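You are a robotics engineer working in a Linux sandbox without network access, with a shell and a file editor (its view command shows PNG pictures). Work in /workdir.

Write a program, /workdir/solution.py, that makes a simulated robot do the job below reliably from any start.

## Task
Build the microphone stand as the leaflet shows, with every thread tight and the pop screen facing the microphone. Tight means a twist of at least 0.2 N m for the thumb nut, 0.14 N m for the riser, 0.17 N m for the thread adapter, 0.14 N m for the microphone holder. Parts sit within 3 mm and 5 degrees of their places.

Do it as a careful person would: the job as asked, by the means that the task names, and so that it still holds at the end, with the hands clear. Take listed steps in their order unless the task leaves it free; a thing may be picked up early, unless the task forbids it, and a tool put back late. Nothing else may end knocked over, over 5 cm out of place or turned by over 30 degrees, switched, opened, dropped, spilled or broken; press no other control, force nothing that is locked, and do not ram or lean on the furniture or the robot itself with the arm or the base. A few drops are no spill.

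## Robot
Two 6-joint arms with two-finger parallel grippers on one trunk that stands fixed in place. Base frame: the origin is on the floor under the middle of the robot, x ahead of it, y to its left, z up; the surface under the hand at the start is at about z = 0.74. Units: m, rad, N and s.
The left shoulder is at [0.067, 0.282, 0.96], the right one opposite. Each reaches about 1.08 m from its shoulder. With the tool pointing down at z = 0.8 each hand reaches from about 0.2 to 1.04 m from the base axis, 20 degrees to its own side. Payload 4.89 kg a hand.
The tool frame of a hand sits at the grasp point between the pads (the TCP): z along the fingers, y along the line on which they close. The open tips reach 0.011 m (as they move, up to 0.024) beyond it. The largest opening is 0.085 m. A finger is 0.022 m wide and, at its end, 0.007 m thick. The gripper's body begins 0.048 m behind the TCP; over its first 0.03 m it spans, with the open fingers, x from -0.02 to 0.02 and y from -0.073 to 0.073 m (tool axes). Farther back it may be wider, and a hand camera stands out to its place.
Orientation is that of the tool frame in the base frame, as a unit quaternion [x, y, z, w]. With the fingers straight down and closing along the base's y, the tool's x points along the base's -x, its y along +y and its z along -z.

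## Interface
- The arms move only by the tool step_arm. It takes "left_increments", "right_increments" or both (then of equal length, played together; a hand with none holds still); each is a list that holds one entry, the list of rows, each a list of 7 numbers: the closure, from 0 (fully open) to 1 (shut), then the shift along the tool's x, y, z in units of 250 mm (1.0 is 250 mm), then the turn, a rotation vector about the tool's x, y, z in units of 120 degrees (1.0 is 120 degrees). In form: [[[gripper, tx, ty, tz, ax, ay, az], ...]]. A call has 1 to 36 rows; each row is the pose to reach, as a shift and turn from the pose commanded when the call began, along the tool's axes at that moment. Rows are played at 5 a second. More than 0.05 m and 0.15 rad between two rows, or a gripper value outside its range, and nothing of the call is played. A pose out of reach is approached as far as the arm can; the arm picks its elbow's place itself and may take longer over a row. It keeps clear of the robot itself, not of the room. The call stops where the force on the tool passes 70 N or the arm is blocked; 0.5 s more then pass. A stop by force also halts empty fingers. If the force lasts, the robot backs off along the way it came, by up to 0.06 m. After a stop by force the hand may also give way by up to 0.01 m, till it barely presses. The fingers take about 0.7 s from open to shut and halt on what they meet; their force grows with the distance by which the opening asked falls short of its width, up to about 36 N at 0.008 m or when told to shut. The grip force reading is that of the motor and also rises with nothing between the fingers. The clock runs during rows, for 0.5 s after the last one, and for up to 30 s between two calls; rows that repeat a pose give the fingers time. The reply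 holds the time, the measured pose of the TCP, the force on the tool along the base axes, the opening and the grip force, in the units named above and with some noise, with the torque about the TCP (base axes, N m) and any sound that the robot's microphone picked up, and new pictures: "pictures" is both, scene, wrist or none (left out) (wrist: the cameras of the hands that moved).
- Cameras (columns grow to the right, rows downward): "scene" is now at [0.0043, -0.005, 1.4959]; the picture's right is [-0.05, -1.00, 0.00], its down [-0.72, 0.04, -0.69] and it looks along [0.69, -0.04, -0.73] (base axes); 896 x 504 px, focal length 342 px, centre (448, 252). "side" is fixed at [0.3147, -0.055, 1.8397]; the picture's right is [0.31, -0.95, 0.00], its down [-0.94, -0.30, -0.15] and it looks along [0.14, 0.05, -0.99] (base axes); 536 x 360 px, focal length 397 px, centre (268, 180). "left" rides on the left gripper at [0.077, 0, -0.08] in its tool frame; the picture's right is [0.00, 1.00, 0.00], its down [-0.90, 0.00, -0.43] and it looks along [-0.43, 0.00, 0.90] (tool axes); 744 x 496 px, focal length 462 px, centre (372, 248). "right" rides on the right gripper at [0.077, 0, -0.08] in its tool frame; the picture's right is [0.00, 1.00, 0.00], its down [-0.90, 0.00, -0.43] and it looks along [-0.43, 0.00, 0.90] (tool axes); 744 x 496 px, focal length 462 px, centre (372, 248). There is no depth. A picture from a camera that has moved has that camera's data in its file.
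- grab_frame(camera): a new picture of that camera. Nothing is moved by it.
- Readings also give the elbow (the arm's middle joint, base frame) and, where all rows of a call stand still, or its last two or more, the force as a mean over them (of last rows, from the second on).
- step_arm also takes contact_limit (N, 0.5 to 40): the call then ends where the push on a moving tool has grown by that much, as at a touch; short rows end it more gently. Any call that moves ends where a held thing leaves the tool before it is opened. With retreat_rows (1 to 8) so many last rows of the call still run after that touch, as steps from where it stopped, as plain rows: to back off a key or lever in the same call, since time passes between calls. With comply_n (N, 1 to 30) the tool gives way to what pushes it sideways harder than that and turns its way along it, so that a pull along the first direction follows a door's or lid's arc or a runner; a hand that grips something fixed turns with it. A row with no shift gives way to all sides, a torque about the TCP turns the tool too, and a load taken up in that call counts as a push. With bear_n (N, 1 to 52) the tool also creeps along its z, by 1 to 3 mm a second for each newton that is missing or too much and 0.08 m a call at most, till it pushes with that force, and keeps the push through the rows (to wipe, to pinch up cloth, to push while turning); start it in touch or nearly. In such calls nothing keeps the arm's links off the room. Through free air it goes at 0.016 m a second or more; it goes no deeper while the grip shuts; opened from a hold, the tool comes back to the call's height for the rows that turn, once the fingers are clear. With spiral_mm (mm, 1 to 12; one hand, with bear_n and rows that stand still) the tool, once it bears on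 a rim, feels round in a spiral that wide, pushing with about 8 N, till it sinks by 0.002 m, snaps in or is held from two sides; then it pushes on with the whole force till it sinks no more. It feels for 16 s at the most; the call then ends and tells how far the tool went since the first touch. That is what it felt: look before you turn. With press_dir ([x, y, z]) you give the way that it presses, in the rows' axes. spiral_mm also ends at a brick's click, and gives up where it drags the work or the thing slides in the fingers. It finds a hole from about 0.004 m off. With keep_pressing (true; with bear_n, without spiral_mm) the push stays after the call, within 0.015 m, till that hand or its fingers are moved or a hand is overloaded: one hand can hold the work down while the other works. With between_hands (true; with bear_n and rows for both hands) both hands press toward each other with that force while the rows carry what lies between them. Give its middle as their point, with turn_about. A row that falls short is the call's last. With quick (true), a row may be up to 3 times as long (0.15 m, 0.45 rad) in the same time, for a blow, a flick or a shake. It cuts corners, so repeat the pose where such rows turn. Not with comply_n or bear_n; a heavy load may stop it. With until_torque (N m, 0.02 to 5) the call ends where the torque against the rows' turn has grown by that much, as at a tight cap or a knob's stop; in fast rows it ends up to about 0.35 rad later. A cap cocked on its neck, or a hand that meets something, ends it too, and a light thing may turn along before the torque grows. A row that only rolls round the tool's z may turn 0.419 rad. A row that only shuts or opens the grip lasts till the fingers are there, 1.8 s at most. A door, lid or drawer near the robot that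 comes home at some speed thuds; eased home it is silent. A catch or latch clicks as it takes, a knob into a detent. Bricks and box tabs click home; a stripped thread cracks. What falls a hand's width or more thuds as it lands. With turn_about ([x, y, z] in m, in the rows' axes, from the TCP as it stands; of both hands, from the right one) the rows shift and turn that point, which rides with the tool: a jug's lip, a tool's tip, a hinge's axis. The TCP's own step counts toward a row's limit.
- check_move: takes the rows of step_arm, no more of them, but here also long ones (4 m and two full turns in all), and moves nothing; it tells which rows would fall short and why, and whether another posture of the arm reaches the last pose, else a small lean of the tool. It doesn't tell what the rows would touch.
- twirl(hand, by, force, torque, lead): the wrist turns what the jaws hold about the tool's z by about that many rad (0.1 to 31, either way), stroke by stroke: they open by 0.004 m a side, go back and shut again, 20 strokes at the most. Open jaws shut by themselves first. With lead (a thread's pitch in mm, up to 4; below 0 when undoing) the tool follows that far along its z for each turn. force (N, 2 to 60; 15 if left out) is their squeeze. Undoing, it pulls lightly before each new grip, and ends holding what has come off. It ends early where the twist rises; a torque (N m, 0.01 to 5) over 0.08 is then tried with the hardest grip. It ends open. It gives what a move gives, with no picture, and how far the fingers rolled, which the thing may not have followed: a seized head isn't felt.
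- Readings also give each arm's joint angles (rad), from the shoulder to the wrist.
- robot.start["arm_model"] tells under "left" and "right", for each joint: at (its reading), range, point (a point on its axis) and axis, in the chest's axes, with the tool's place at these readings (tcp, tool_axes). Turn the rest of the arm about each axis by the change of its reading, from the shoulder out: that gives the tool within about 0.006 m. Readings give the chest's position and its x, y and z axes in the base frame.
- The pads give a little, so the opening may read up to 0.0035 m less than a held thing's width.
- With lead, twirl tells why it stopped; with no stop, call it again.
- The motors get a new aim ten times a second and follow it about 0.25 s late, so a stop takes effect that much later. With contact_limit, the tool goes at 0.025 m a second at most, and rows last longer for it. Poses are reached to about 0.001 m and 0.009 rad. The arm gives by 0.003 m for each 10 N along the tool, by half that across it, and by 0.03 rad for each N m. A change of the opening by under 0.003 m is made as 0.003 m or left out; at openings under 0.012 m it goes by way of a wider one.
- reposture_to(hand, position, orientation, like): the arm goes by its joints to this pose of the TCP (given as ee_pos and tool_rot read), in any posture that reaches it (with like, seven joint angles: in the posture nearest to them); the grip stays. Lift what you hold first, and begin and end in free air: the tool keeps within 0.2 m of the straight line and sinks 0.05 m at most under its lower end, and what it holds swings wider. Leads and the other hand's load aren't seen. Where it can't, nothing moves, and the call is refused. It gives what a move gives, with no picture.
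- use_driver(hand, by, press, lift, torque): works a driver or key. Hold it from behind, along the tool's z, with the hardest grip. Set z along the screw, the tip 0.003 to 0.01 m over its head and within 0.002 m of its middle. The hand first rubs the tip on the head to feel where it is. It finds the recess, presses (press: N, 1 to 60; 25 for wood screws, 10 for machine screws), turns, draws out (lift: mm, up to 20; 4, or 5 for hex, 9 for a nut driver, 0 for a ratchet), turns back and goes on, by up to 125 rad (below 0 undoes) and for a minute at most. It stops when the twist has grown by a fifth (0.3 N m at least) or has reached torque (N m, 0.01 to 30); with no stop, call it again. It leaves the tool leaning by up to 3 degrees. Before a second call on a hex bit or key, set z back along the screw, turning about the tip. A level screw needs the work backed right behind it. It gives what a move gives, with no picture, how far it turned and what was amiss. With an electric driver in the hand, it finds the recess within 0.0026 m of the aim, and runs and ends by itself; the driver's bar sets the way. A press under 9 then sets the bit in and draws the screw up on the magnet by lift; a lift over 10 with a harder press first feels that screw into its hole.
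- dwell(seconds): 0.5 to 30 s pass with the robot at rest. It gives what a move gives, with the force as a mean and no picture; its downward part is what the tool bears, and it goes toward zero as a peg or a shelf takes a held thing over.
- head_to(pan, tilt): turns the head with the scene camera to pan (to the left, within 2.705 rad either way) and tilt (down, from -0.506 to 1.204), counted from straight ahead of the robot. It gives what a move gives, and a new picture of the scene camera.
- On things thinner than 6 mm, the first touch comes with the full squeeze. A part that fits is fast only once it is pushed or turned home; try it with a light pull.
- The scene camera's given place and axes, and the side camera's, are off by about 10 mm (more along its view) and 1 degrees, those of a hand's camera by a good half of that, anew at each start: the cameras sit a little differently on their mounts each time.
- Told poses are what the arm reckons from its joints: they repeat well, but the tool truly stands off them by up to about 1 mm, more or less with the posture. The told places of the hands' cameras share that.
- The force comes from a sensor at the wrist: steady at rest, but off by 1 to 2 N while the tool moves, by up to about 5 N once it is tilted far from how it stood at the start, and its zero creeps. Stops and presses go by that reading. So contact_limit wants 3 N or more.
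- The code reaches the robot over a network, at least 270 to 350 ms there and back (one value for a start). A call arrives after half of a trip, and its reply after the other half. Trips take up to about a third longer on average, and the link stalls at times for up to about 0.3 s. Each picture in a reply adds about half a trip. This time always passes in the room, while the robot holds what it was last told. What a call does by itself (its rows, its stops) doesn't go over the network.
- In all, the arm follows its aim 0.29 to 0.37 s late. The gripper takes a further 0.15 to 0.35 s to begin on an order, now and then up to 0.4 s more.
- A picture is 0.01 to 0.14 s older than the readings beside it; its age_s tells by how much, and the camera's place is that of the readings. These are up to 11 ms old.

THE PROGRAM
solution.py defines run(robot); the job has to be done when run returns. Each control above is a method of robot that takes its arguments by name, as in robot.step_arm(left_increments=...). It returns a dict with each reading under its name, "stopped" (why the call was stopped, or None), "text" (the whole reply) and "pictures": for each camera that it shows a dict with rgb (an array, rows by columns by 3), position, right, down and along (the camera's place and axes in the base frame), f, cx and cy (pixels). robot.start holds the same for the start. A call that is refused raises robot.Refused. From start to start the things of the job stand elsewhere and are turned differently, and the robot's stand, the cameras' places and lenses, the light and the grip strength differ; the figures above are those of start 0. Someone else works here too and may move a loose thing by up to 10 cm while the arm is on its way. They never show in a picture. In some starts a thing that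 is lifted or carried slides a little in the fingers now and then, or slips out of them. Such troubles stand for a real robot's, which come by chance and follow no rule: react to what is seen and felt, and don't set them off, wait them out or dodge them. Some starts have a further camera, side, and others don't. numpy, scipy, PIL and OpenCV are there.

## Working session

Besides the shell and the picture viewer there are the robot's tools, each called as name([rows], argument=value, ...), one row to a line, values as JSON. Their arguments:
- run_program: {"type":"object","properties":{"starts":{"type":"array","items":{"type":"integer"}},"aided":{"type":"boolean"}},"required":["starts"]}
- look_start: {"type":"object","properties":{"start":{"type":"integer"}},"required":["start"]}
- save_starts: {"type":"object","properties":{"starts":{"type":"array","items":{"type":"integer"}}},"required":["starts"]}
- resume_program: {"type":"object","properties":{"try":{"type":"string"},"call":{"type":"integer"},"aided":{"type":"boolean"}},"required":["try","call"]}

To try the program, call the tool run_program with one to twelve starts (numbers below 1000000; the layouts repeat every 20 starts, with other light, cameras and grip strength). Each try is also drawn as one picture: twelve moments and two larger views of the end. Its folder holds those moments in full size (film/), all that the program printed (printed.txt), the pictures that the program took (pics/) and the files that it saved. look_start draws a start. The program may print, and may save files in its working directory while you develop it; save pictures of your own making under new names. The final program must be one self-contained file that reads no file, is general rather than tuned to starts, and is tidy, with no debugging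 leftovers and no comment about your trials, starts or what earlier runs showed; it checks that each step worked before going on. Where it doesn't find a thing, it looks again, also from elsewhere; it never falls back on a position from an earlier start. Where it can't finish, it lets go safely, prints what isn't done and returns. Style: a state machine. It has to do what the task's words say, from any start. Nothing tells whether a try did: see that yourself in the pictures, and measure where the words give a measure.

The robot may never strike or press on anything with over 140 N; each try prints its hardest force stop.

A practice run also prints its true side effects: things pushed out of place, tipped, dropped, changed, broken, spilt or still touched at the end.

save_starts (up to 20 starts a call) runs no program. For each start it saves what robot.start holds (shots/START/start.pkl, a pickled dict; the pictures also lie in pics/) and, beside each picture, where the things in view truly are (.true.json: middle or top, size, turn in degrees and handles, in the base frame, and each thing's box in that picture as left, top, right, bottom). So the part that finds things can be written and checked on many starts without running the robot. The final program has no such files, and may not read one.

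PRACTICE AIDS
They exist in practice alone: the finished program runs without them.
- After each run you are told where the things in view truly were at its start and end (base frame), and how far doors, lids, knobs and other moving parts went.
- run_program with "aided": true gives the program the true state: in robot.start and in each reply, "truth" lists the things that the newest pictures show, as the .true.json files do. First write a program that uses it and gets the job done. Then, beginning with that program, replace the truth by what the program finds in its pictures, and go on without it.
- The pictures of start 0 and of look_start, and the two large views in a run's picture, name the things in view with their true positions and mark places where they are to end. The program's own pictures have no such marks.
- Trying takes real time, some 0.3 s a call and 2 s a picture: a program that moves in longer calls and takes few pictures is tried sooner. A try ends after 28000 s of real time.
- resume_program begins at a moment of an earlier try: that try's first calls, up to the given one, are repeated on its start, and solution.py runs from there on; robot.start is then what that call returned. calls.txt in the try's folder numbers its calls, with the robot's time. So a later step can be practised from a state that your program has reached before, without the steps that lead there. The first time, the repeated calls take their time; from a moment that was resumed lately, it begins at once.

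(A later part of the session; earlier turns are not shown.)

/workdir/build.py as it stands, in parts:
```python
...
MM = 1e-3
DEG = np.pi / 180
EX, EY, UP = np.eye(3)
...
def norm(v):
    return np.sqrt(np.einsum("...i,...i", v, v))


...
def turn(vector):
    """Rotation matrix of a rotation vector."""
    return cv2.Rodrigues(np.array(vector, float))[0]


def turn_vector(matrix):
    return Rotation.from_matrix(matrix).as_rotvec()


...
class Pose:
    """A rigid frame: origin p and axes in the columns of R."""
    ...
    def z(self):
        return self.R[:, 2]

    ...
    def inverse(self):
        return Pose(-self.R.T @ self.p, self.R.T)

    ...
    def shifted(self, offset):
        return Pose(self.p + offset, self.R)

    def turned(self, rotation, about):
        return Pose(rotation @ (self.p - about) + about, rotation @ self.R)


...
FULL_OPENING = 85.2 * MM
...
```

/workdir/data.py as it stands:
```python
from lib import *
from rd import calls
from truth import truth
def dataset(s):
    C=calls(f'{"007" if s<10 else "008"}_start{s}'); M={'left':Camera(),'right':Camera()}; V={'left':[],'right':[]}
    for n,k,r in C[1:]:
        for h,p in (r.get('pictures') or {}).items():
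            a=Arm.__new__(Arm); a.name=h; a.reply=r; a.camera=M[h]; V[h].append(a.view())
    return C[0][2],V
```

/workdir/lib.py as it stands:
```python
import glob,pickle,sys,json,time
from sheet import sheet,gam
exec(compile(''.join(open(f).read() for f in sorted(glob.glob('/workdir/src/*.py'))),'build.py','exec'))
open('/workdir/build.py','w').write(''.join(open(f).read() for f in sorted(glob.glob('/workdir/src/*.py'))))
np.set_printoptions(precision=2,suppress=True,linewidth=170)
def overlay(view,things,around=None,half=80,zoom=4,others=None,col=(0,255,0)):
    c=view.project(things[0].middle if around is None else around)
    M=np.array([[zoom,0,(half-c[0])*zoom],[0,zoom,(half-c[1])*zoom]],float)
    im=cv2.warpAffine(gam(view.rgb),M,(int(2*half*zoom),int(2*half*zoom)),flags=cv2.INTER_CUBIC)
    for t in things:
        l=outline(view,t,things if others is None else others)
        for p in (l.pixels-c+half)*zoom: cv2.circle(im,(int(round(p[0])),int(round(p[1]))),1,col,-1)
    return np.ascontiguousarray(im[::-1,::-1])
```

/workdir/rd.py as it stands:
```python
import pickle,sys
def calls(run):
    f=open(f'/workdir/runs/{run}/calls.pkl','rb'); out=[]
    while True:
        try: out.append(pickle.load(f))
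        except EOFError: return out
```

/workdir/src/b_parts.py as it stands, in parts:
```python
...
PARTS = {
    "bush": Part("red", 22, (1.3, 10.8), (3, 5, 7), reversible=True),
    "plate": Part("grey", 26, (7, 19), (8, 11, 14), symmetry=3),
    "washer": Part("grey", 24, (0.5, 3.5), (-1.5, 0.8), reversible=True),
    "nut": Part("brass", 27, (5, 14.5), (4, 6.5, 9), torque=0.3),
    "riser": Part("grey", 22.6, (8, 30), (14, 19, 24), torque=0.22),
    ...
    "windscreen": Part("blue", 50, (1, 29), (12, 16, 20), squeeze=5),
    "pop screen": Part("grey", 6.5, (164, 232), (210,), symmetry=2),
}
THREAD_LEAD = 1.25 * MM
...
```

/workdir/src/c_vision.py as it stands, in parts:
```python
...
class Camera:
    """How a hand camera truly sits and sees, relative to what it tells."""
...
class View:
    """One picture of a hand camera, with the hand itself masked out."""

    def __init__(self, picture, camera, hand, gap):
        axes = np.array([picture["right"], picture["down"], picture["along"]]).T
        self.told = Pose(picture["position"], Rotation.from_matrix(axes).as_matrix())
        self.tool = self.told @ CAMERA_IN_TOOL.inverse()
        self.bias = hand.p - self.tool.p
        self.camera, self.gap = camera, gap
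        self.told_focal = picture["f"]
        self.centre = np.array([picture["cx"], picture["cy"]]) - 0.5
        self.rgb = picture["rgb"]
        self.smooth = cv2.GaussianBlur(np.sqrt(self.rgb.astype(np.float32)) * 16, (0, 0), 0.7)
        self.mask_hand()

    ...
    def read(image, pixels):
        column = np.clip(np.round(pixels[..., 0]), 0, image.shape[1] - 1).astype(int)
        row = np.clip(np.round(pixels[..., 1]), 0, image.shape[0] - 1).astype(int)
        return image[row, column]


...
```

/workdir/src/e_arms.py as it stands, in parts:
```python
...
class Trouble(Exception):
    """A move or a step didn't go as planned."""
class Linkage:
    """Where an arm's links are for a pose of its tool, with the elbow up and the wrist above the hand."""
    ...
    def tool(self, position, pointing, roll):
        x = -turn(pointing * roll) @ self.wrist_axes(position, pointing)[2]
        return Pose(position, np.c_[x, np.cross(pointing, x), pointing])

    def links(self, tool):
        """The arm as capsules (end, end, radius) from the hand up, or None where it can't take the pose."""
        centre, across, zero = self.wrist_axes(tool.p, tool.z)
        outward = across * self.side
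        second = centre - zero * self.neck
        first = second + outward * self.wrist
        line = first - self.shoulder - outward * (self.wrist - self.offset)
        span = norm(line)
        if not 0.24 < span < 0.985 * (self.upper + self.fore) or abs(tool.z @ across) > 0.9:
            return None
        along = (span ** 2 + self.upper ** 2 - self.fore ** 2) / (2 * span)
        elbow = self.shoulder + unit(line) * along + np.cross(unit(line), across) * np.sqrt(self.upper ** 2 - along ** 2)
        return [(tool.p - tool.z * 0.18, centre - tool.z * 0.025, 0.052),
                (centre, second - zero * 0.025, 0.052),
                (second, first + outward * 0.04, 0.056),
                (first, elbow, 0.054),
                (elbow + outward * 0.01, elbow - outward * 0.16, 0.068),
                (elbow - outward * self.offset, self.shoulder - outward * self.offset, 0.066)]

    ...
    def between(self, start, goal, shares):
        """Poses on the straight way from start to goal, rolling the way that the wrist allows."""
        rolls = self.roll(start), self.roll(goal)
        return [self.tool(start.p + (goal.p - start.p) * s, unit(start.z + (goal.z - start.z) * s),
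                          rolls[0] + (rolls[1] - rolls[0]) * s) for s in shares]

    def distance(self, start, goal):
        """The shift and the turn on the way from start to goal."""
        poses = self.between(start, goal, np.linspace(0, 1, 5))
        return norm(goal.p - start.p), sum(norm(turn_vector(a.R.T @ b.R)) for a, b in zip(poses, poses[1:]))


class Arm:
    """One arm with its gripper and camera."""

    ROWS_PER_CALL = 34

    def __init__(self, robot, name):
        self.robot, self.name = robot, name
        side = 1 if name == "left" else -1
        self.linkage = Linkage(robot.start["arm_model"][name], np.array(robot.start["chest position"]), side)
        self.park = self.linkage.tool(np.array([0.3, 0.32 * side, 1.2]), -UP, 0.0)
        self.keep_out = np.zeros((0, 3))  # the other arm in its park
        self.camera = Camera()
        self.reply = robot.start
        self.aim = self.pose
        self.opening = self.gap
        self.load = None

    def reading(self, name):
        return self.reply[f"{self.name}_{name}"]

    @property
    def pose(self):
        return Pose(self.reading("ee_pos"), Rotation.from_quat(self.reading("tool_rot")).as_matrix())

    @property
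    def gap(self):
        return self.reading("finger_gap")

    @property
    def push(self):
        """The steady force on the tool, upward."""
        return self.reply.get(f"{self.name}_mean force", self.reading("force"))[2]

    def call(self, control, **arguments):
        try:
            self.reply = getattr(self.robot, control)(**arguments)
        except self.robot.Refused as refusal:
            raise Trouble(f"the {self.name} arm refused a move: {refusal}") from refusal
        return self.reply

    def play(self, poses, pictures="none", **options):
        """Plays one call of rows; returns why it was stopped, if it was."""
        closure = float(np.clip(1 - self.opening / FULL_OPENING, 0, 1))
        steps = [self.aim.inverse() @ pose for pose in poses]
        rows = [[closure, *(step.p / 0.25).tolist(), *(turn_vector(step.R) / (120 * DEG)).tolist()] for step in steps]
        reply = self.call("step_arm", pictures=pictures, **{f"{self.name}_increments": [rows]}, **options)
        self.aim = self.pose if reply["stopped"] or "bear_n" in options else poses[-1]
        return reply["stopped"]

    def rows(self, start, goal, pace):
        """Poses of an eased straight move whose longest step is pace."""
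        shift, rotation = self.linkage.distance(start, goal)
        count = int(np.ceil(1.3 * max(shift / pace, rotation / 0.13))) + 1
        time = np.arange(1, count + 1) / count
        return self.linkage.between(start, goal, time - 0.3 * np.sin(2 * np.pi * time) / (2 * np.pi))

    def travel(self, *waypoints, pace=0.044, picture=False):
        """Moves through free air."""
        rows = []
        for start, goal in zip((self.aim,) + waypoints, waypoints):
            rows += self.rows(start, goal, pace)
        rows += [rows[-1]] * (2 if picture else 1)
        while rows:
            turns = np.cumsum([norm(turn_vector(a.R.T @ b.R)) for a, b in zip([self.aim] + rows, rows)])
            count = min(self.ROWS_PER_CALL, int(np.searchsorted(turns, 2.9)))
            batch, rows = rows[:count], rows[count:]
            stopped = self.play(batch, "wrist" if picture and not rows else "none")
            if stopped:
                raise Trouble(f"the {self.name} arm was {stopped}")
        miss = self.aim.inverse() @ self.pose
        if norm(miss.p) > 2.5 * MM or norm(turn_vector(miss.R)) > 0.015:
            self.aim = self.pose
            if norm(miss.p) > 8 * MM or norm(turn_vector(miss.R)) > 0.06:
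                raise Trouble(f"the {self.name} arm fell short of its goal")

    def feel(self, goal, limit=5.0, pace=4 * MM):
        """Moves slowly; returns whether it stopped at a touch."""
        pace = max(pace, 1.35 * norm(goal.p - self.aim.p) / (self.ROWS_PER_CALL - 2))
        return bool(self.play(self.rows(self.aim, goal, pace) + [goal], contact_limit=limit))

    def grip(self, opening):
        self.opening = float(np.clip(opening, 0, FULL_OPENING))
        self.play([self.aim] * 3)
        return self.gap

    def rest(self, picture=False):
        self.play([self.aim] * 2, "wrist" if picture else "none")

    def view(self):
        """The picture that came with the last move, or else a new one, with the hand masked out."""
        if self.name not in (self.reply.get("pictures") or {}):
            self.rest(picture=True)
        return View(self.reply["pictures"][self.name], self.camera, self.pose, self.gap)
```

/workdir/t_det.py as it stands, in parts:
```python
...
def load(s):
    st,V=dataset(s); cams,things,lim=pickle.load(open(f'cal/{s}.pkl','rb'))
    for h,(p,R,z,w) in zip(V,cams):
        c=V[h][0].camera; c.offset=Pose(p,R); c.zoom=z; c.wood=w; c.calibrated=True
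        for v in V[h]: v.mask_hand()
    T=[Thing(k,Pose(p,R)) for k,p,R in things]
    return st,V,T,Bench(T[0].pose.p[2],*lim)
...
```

```bash
cd /workdir && df -h . | tail -1 && python3 - <<'E'
def sub(f,a,b,n=1):
    s=open(f).read(); assert s.count(a)>=1,(f,a); open(f,'w').write(s.replace(a,b) if n==0 else s.replace(a,b,n))
sub('src/e_arms.py','0.985 * (self.upper','0.992 * (self.upper')
sub('src/b_parts.py','(210,), symmetry=2','(210, 198), symmetry=2')
# views no longer carry the bias; the arm works in the frame of its camera
sub('src/c_vision.py','def __init__(self, picture, camera, hand, gap):','def __init__(self, picture, camera, gap):')
sub('src/c_vision.py','        self.bias = hand.p - self.tool.p\n','')
s=open('src/e_arms.py').read()
i=s.index('class Arm:')
s=s[:i]+'''class Arm:
    """One arm with its gripper and camera."""

    ROWS_PER_CALL = 34

    def __init__(self, robot, name):
        self.robot, self.name = robot, name
        side = 1 if name == "left" else -1
        self.linkage = Linkage(robot.start["arm_model"][name], np.array(robot.start["chest position"]), side)
        self.park = self.linkage.tool(np.array([0.3, 0.32 * side, 1.2]), -UP, 0.0)
        self.keep_out = np.zeros((0, 3))  # the other arm in its park
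        self.camera = Camera()
        self.reply = robot.start
        self.bias = np.zeros(3)  # of the position read, from the one that goes with the pictures
        self.aim = self.pose
        self.opening = self.gap
        self.load = None  # the part held, in the tool frame

    def reading(self, name):
        return self.reply[f"{self.name}_{name}"]

    @property
    def pose(self):
        return Pose(self.reading("ee_pos") - self.bias, Rotation.from_quat(self.reading("tool_rot")).as_matrix())

    @property
    def gap(self):
        return self.reading("finger_gap")

    def holds(self, kind):
        """Whether the fingers, told to close, have halted on a part of this kind."""
        return self.opening + MM < self.gap and -4.5 < self.gap / MM - PARTS[kind].width < 2

    def call(self, control, **arguments):
        try:
            self.reply = getattr(self.robot, control)(**arguments)
        except self.robot.Refused as refusal:
            raise Trouble(f"the {self.name} arm refused a move: {refusal}") from refusal
        return self.reply["stopped"]

    def play(self, poses, pictures="none", **options):
        """Plays one call of rows; returns why it was stopped, if it was."""
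        closure = float(np.clip(1 - self.opening / FULL_OPENING, 0, 1))
        steps = [self.aim.inverse() @ pose for pose in poses]
        rows = [[closure, *(step.p / 0.25).tolist(), *(turn_vector(step.R) / (120 * DEG)).tolist()] for step in steps]
        stopped = self.call("step_arm", pictures=pictures, **{f"{self.name}_increments": [rows]}, **options)
        self.aim = self.pose if stopped else poses[-1]
        if self.load and not self.holds(self.load.kind):
            raise Trouble(f"the {self.load.kind} has slipped out of the fingers")
        return stopped

    def follow(self, waypoints, pace, repeats, picture=False, **options):
        """Plays eased straight moves whose longest step is pace; returns why they were stopped, if they were."""
        rows = []
        for start, goal in zip([self.aim, *waypoints], waypoints):
            shift, rotation = self.linkage.distance(start, goal)
            count = int(np.ceil(1.3 * max(shift / pace, rotation / 0.13))) + (shift > 2 * MM or rotation > 0.01)
            time = np.arange(1, count + 1) / max(count, 1)
            rows += self.linkage.between(start, goal, time - 0.3 * np.sin(2 * np.pi * time) / (2 * np.pi))
        rows += [waypoints[-1]] * repeats
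        stopped = None
        while rows and not stopped:
            turns = np.cumsum([norm(turn_vector(a.R.T @ b.R)) for a, b in zip([self.aim] + rows, rows)])
            count = min(self.ROWS_PER_CALL, int(np.searchsorted(turns, 2.9)))
            batch, rows = rows[:count], rows[count:]
            stopped = self.play(batch, "wrist" if picture and not rows else "none", **options)
        return stopped

    def travel(self, *waypoints, pace=0.044, picture=False):
        """Moves through free air."""
        stopped = self.follow(waypoints, pace, 2 if picture else 1, picture)
        if stopped:
            raise Trouble(f"the {self.name} arm was stopped: {stopped}")
        miss = self.aim.inverse() @ self.pose
        if norm(miss.p) > 2.5 * MM or norm(turn_vector(miss.R)) > 0.015:
            self.aim = self.pose
            if norm(miss.p) > 15 * MM or norm(turn_vector(miss.R)) > 0.06:
                raise Trouble(f"the {self.name} arm fell short of its goal")

    def feel(self, *waypoints, limit=5.0, pace=4 * MM):
        """Moves slowly; returns whether it stopped at a touch."""
        return bool(self.follow(waypoints, pace, 1, contact_limit=limit))

    def grip(self, opening):
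        self.opening = float(np.clip(opening, 0, FULL_OPENING))
        self.play([self.aim] * 3)

    def release(self, play):
        """Lets go of the load, opening this much wider than it is."""
        width, self.load = PARTS[self.load.kind].width * MM, None
        self.grip(width + play)

    def screw(self, axis, angle):
        """Turns the hand clockwise about an upright axis, bearing on it lightly and following a thread."""
        start = self.aim.shifted(-UP * 0.5 * MM)
        angles = np.r_[np.linspace(0, angle, int(angle / 0.12) + 2), angle]
        self.play([start.turned(turn(-UP * a), axis).shifted(-UP * THREAD_LEAD * a / (2 * np.pi)) for a in angles],
                  until_torque=0.1)

    def is_held_down(self):
        """Tries a light pull."""
        start, height = self.aim, self.pose.p[2]
        self.play([start.shifted(UP * 2 * MM)] * 3)
        rise = self.pose.p[2] - height
        self.play([start])
        return rise < 0.8 * MM

    def twirl(self, torque):
        """Screws on, stroke by stroke; returns whether the torque was reached."""
        stopped = self.call("twirl", hand=self.name, by=20.0, lead=THREAD_LEAD / MM, torque=torque)
        self.aim, self.opening = self.pose, self.gap
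        return "torque asked" in (stopped or "")

    def view(self):
        """The picture that came with the last move, or else a new one; the hand must be at rest in free air."""
        if self.name not in (self.reply.get("pictures") or {}):
            self.play([self.aim] * 2, "wrist")
        view = View(self.reply["pictures"][self.name], self.camera, self.gap)
        self.bias, self.aim = self.reading("ee_pos") - view.tool.p, view.tool
        return view
'''
open('src/e_arms.py','w').write(s)
sub('data.py',"a=Arm.__new__(Arm); a.name=h; a.reply=r; a.camera=M[h]; V[h].append(a.view())","V[h].append(View(p,M[h],r[h+'_finger_gap']))")
E
python3 - <<'E'
import sys; sys.path.insert(0,'/workdir')
from rd import calls
import numpy as np
from scipy.spatial.transform import Rotation as Ro
np.set_printoptions(precision=2,suppress=True)
from lib import *
for run in ('010_start0','007_start3','008_start14'):
  for n,k,r in calls(run)[1:]:
    for h,p in (r.get('pictures') or {}).items():
        v=View(p,Camera(),.05); R=Ro.from_quat(r[h+'_tool_rot']).as_matrix()
        print(run,h,(r[h+'_ee_pos']-v.tool.p)*1e3,turn_vector(R@v.tool.R.T)*1e3,'tilt',v.tool.z[:2]*1e3,p.get('age_s'))
E
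```

```text
/dev/vda        252G  2.7G   79G   4% /
010_start0 left [-0.3  -0.02 -0.42] [-0.23 -2.33 -1.64] tilt [0.5  0.24] 0.091
010_start0 left [-0.03  0.23 -0.42] [-0.75 -1.49 -0.62] tilt [-2.53 -0.96] 0.076
010_start0 left [-0.41 -0.02 -0.27] [ 0.62  0.68 -0.09] tilt [ 0.68 -0.62] 0.065
010_start0 right [ 0.86 -0.05 -0.55] [-0.68 -0.1  -0.71] tilt [-0.1   0.68] 0.062
010_start0 right [ 0.93  0.21 -0.48] [ 0.46 -1.92 -0.35] tilt [ 0.07 -0.67] 0.073
010_start0 right [ 0.69  0.12 -0.42] [-1.21 -0.23 -0.93] tilt [ 1.25 -0.15] 0.086
010_start0 right [ 0.66  0.26 -0.54] [ 0.94 -0.25  0.18] tilt [1.76 5.05] 0.089
010_start0 right [ 0.7   0.25 -0.19] [ 0.42 -0.98 -1.11] tilt [ 5.02 -0.41] 0.071
010_start0 right [ 0.41  0.24 -0.59] [ 1.07  0.63 -1.06] tilt [-1.38  0.93] 0.068
010_start0 right [ 0.6   0.21 -0.48] [-0.76 -0.    0.  ] tilt [-0.    3.59] 0.084
010_start0 right [ 0.8   0.37 -0.51] [ 0.31 -1.1  -1.22] tilt [ 0.68 -2.51] 0.067
010_start0 right [ 0.71  0.18 -0.61] [-0.07 -1.23 -0.98] tilt [-1.23  0.07] 0.062
010_start0 right [ 0.73  0.04 -0.57] [-1.25 -0.69  0.73] tilt [-2.1  -2.99] 0.072
010_start0 right [ 0.63  0.01 -0.55] [ 1.14 -0.21  0.61] tilt [-2.2  -0.93] 0.069
010_start0 right [ 0.62  0.24 -0.21] [ 0.91  0.16 -2.69] tilt [-4.97  5.86] 0.075
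010_start0 right [ 0.4   0.24 -0.3 ] [ 0.51 -0.74 -0.91] tilt [ 1.26 -2.51] 0.064
010_start0 right [ 0.65  0.   -0.35] [0.57 0.59 0.13] tilt [ 0.59 -0.57] 0.084
010_start0 right [ 0.7   0.29 -0.5 ] [ 0.15 -0.54  0.42] tilt [-2.54 -0.15] 0.071
010_start0 right [ 0.56  0.02 -0.24] [-0.3   0.46 -0.96] tilt [ 0.46 -3.7 ] 0.074
010_start0 right [ 0.26  0.2  -0.33] [ 0.03 -0.99 -0.6 ] tilt [3.01 1.97] 0.077
010_start0 right [ 0.69  0.12 -0.49] [-0.3  -0.89  0.62] tilt [5.11 0.3 ] 0.071
010_start0 right [ 0.66  0.14 -0.46] [ 0.53 -0.79 -0.51] tilt [-6.44 -0.53] 0.067
010_start0 right [ 0.71  0.12 -0.64] [-0.82 -0.34 -0.72] tilt [-2.66 -3.01] 0.076
010_start0 right [ 0.58  0.41 -0.36] [-0.03  1.4  -0.5 ] tilt [-4.74 -1.48] 0.07
007_start3 right [ 0.36 -0.54 -0.54] [ 1.06  1.8  -0.29] tilt [ 1.8  -1.06] 0.108
007_start3 left [ 0.08  0.28 -0.42] [-1.23  2.28 -1.17] tilt [ 0.28 -2.78] 0.104
007_start3 left [-0.05  0.37 -0.65] [0.21 1.38 0.11] tilt [-0.62 -0.22] 0.134
007_start3 left [ 0.03  0.59 -0.4 ] [ 0.17  0.91 -1.74] tilt [-0.38  1.35] 0.13
007_start3 left [ 0.06  0.25 -0.74] [-0.31  1.95 -1.71] tilt [-2.05  0.31] 0.121
007_start3 left [ 0.28  0.29 -0.44] [ 0.67  0.72 -1.08] tilt [-0.57 -2.2 ] 0.123
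007_start3 left [ 0.38  0.65 -0.43] [ 1.75 -0.18  0.5 ] tilt [ 2.38 -0.55] 0.125
007_start3 left [ 0.34  0.27 -0.25] [0.42 0.43 0.71] tilt [4.2  4.65] 0.103
007_start3 left [-0.03  0.71 -0.56] [ 1.26  2.4  -2.05] tilt [ 0.44 -0.91] 0.119
007_start3 right [ 0.01 -0.73 -0.68] [ 0.09  1.68 -0.08] tilt [ 3.68 -4.08] 0.133
007_start3 right [ 0.38 -0.89 -0.25] [-0.54 -0.22  0.  ] tilt [-2.78 -2.53] 0.105
007_start3 right [-0.1  -0.72 -0.5 ] [-0.01  2.01 -0.47] tilt [ 0.01 -3.99] 0.121
007_start3 right [ 0.06 -0.29 -0.31] [ 1.2   1.82 -1.1 ] tilt [-3.82 -0.71] 0.112
007_start3 right [ 0.17 -0.7  -0.45] [ 1.1   0.75 -1.87] tilt [-2.31 -4.36] 0.117
007_start3 right [ 0.08 -0.37 -0.44] [ 0.24 -0.55 -0.27] tilt [ 1.59 -4.17] 0.105
007_start3 right [ 0.33 -0.56 -0.6 ] [-0.83  1.85  0.95] tilt [ 2.54 -3.11] 0.125
008_start14 right [-0.46  0.1  -0.56] [ 1.15 -0.53  1.46] tilt [-0.53 -1.15] 0.035
008_start14 left [-0.34  0.2   0.66] [ 2.28 -1.54  1.56] tilt [ 0.46 -2.28] 0.04
008_start14 left [-0.14  0.16  0.65] [2.77 0.04 1.4 ] tilt [-1.96  1.23] 0.035
008_start14 left [0.58 0.48 0.47] [ 3.32 -1.17 -0.48] tilt [-5.77 -7.17] 0.015
008_start14 left [0.05 0.05 0.44] [-0.1   0.14  0.85] tilt [-1.88 -5.9 ] 0.015
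008_start14 left [ 0.48 -0.36  0.47] [-0.39 -1.23  1.81] tilt [-0.99 -2.43] 0.016
008_start14 left [ 0.86 -0.43  0.52] [ 1.35 -0.89 -0.3 ] tilt [-4.65  0.02] 0.024
008_start14 left [ 0.58 -0.22  0.68] [ 1.49 -0.85  0.78] tilt [2.43 0.81] 0.047
008_start14 left [0.02 0.3  0.73] [ 0.91 -1.76  0.02] tilt [-0.14 -3.22] 0.033
008_start14 right [-0.5   0.05 -0.2 ] [ 1.4  -1.29  0.53] tilt [-1.29 -1.4 ] 0.039
008_start14 right [-0.26 -0.66 -0.51] [ 1.55 -0.5  -0.74] tilt [-3.32 -1.79] 0.043
008_start14 right [-0.28 -0.29 -0.29] [ 0.8  -0.76 -0.32] tilt [-2.77 -2.79] 0.033
008_start14 right [-0.44 -0.23 -0.48] [2.17 0.08 1.23] tilt [-4.02 -0.39] 0.027
008_start14 right [-0.05 -0.07 -0.23] [ 2.53 -1.14  0.08] tilt [-4.38  0.55] 0.044
008_start14 right [-0.49 -0.15 -0.37] [ 0.89 -1.11  1.58] tilt [ 1.67 -0.4 ] 0.021
008_start14 right [-0.42 -0.21 -0.41] [ 1.17 -1.5   1.49] tilt [ 0.47 -0.82] 0.03
```

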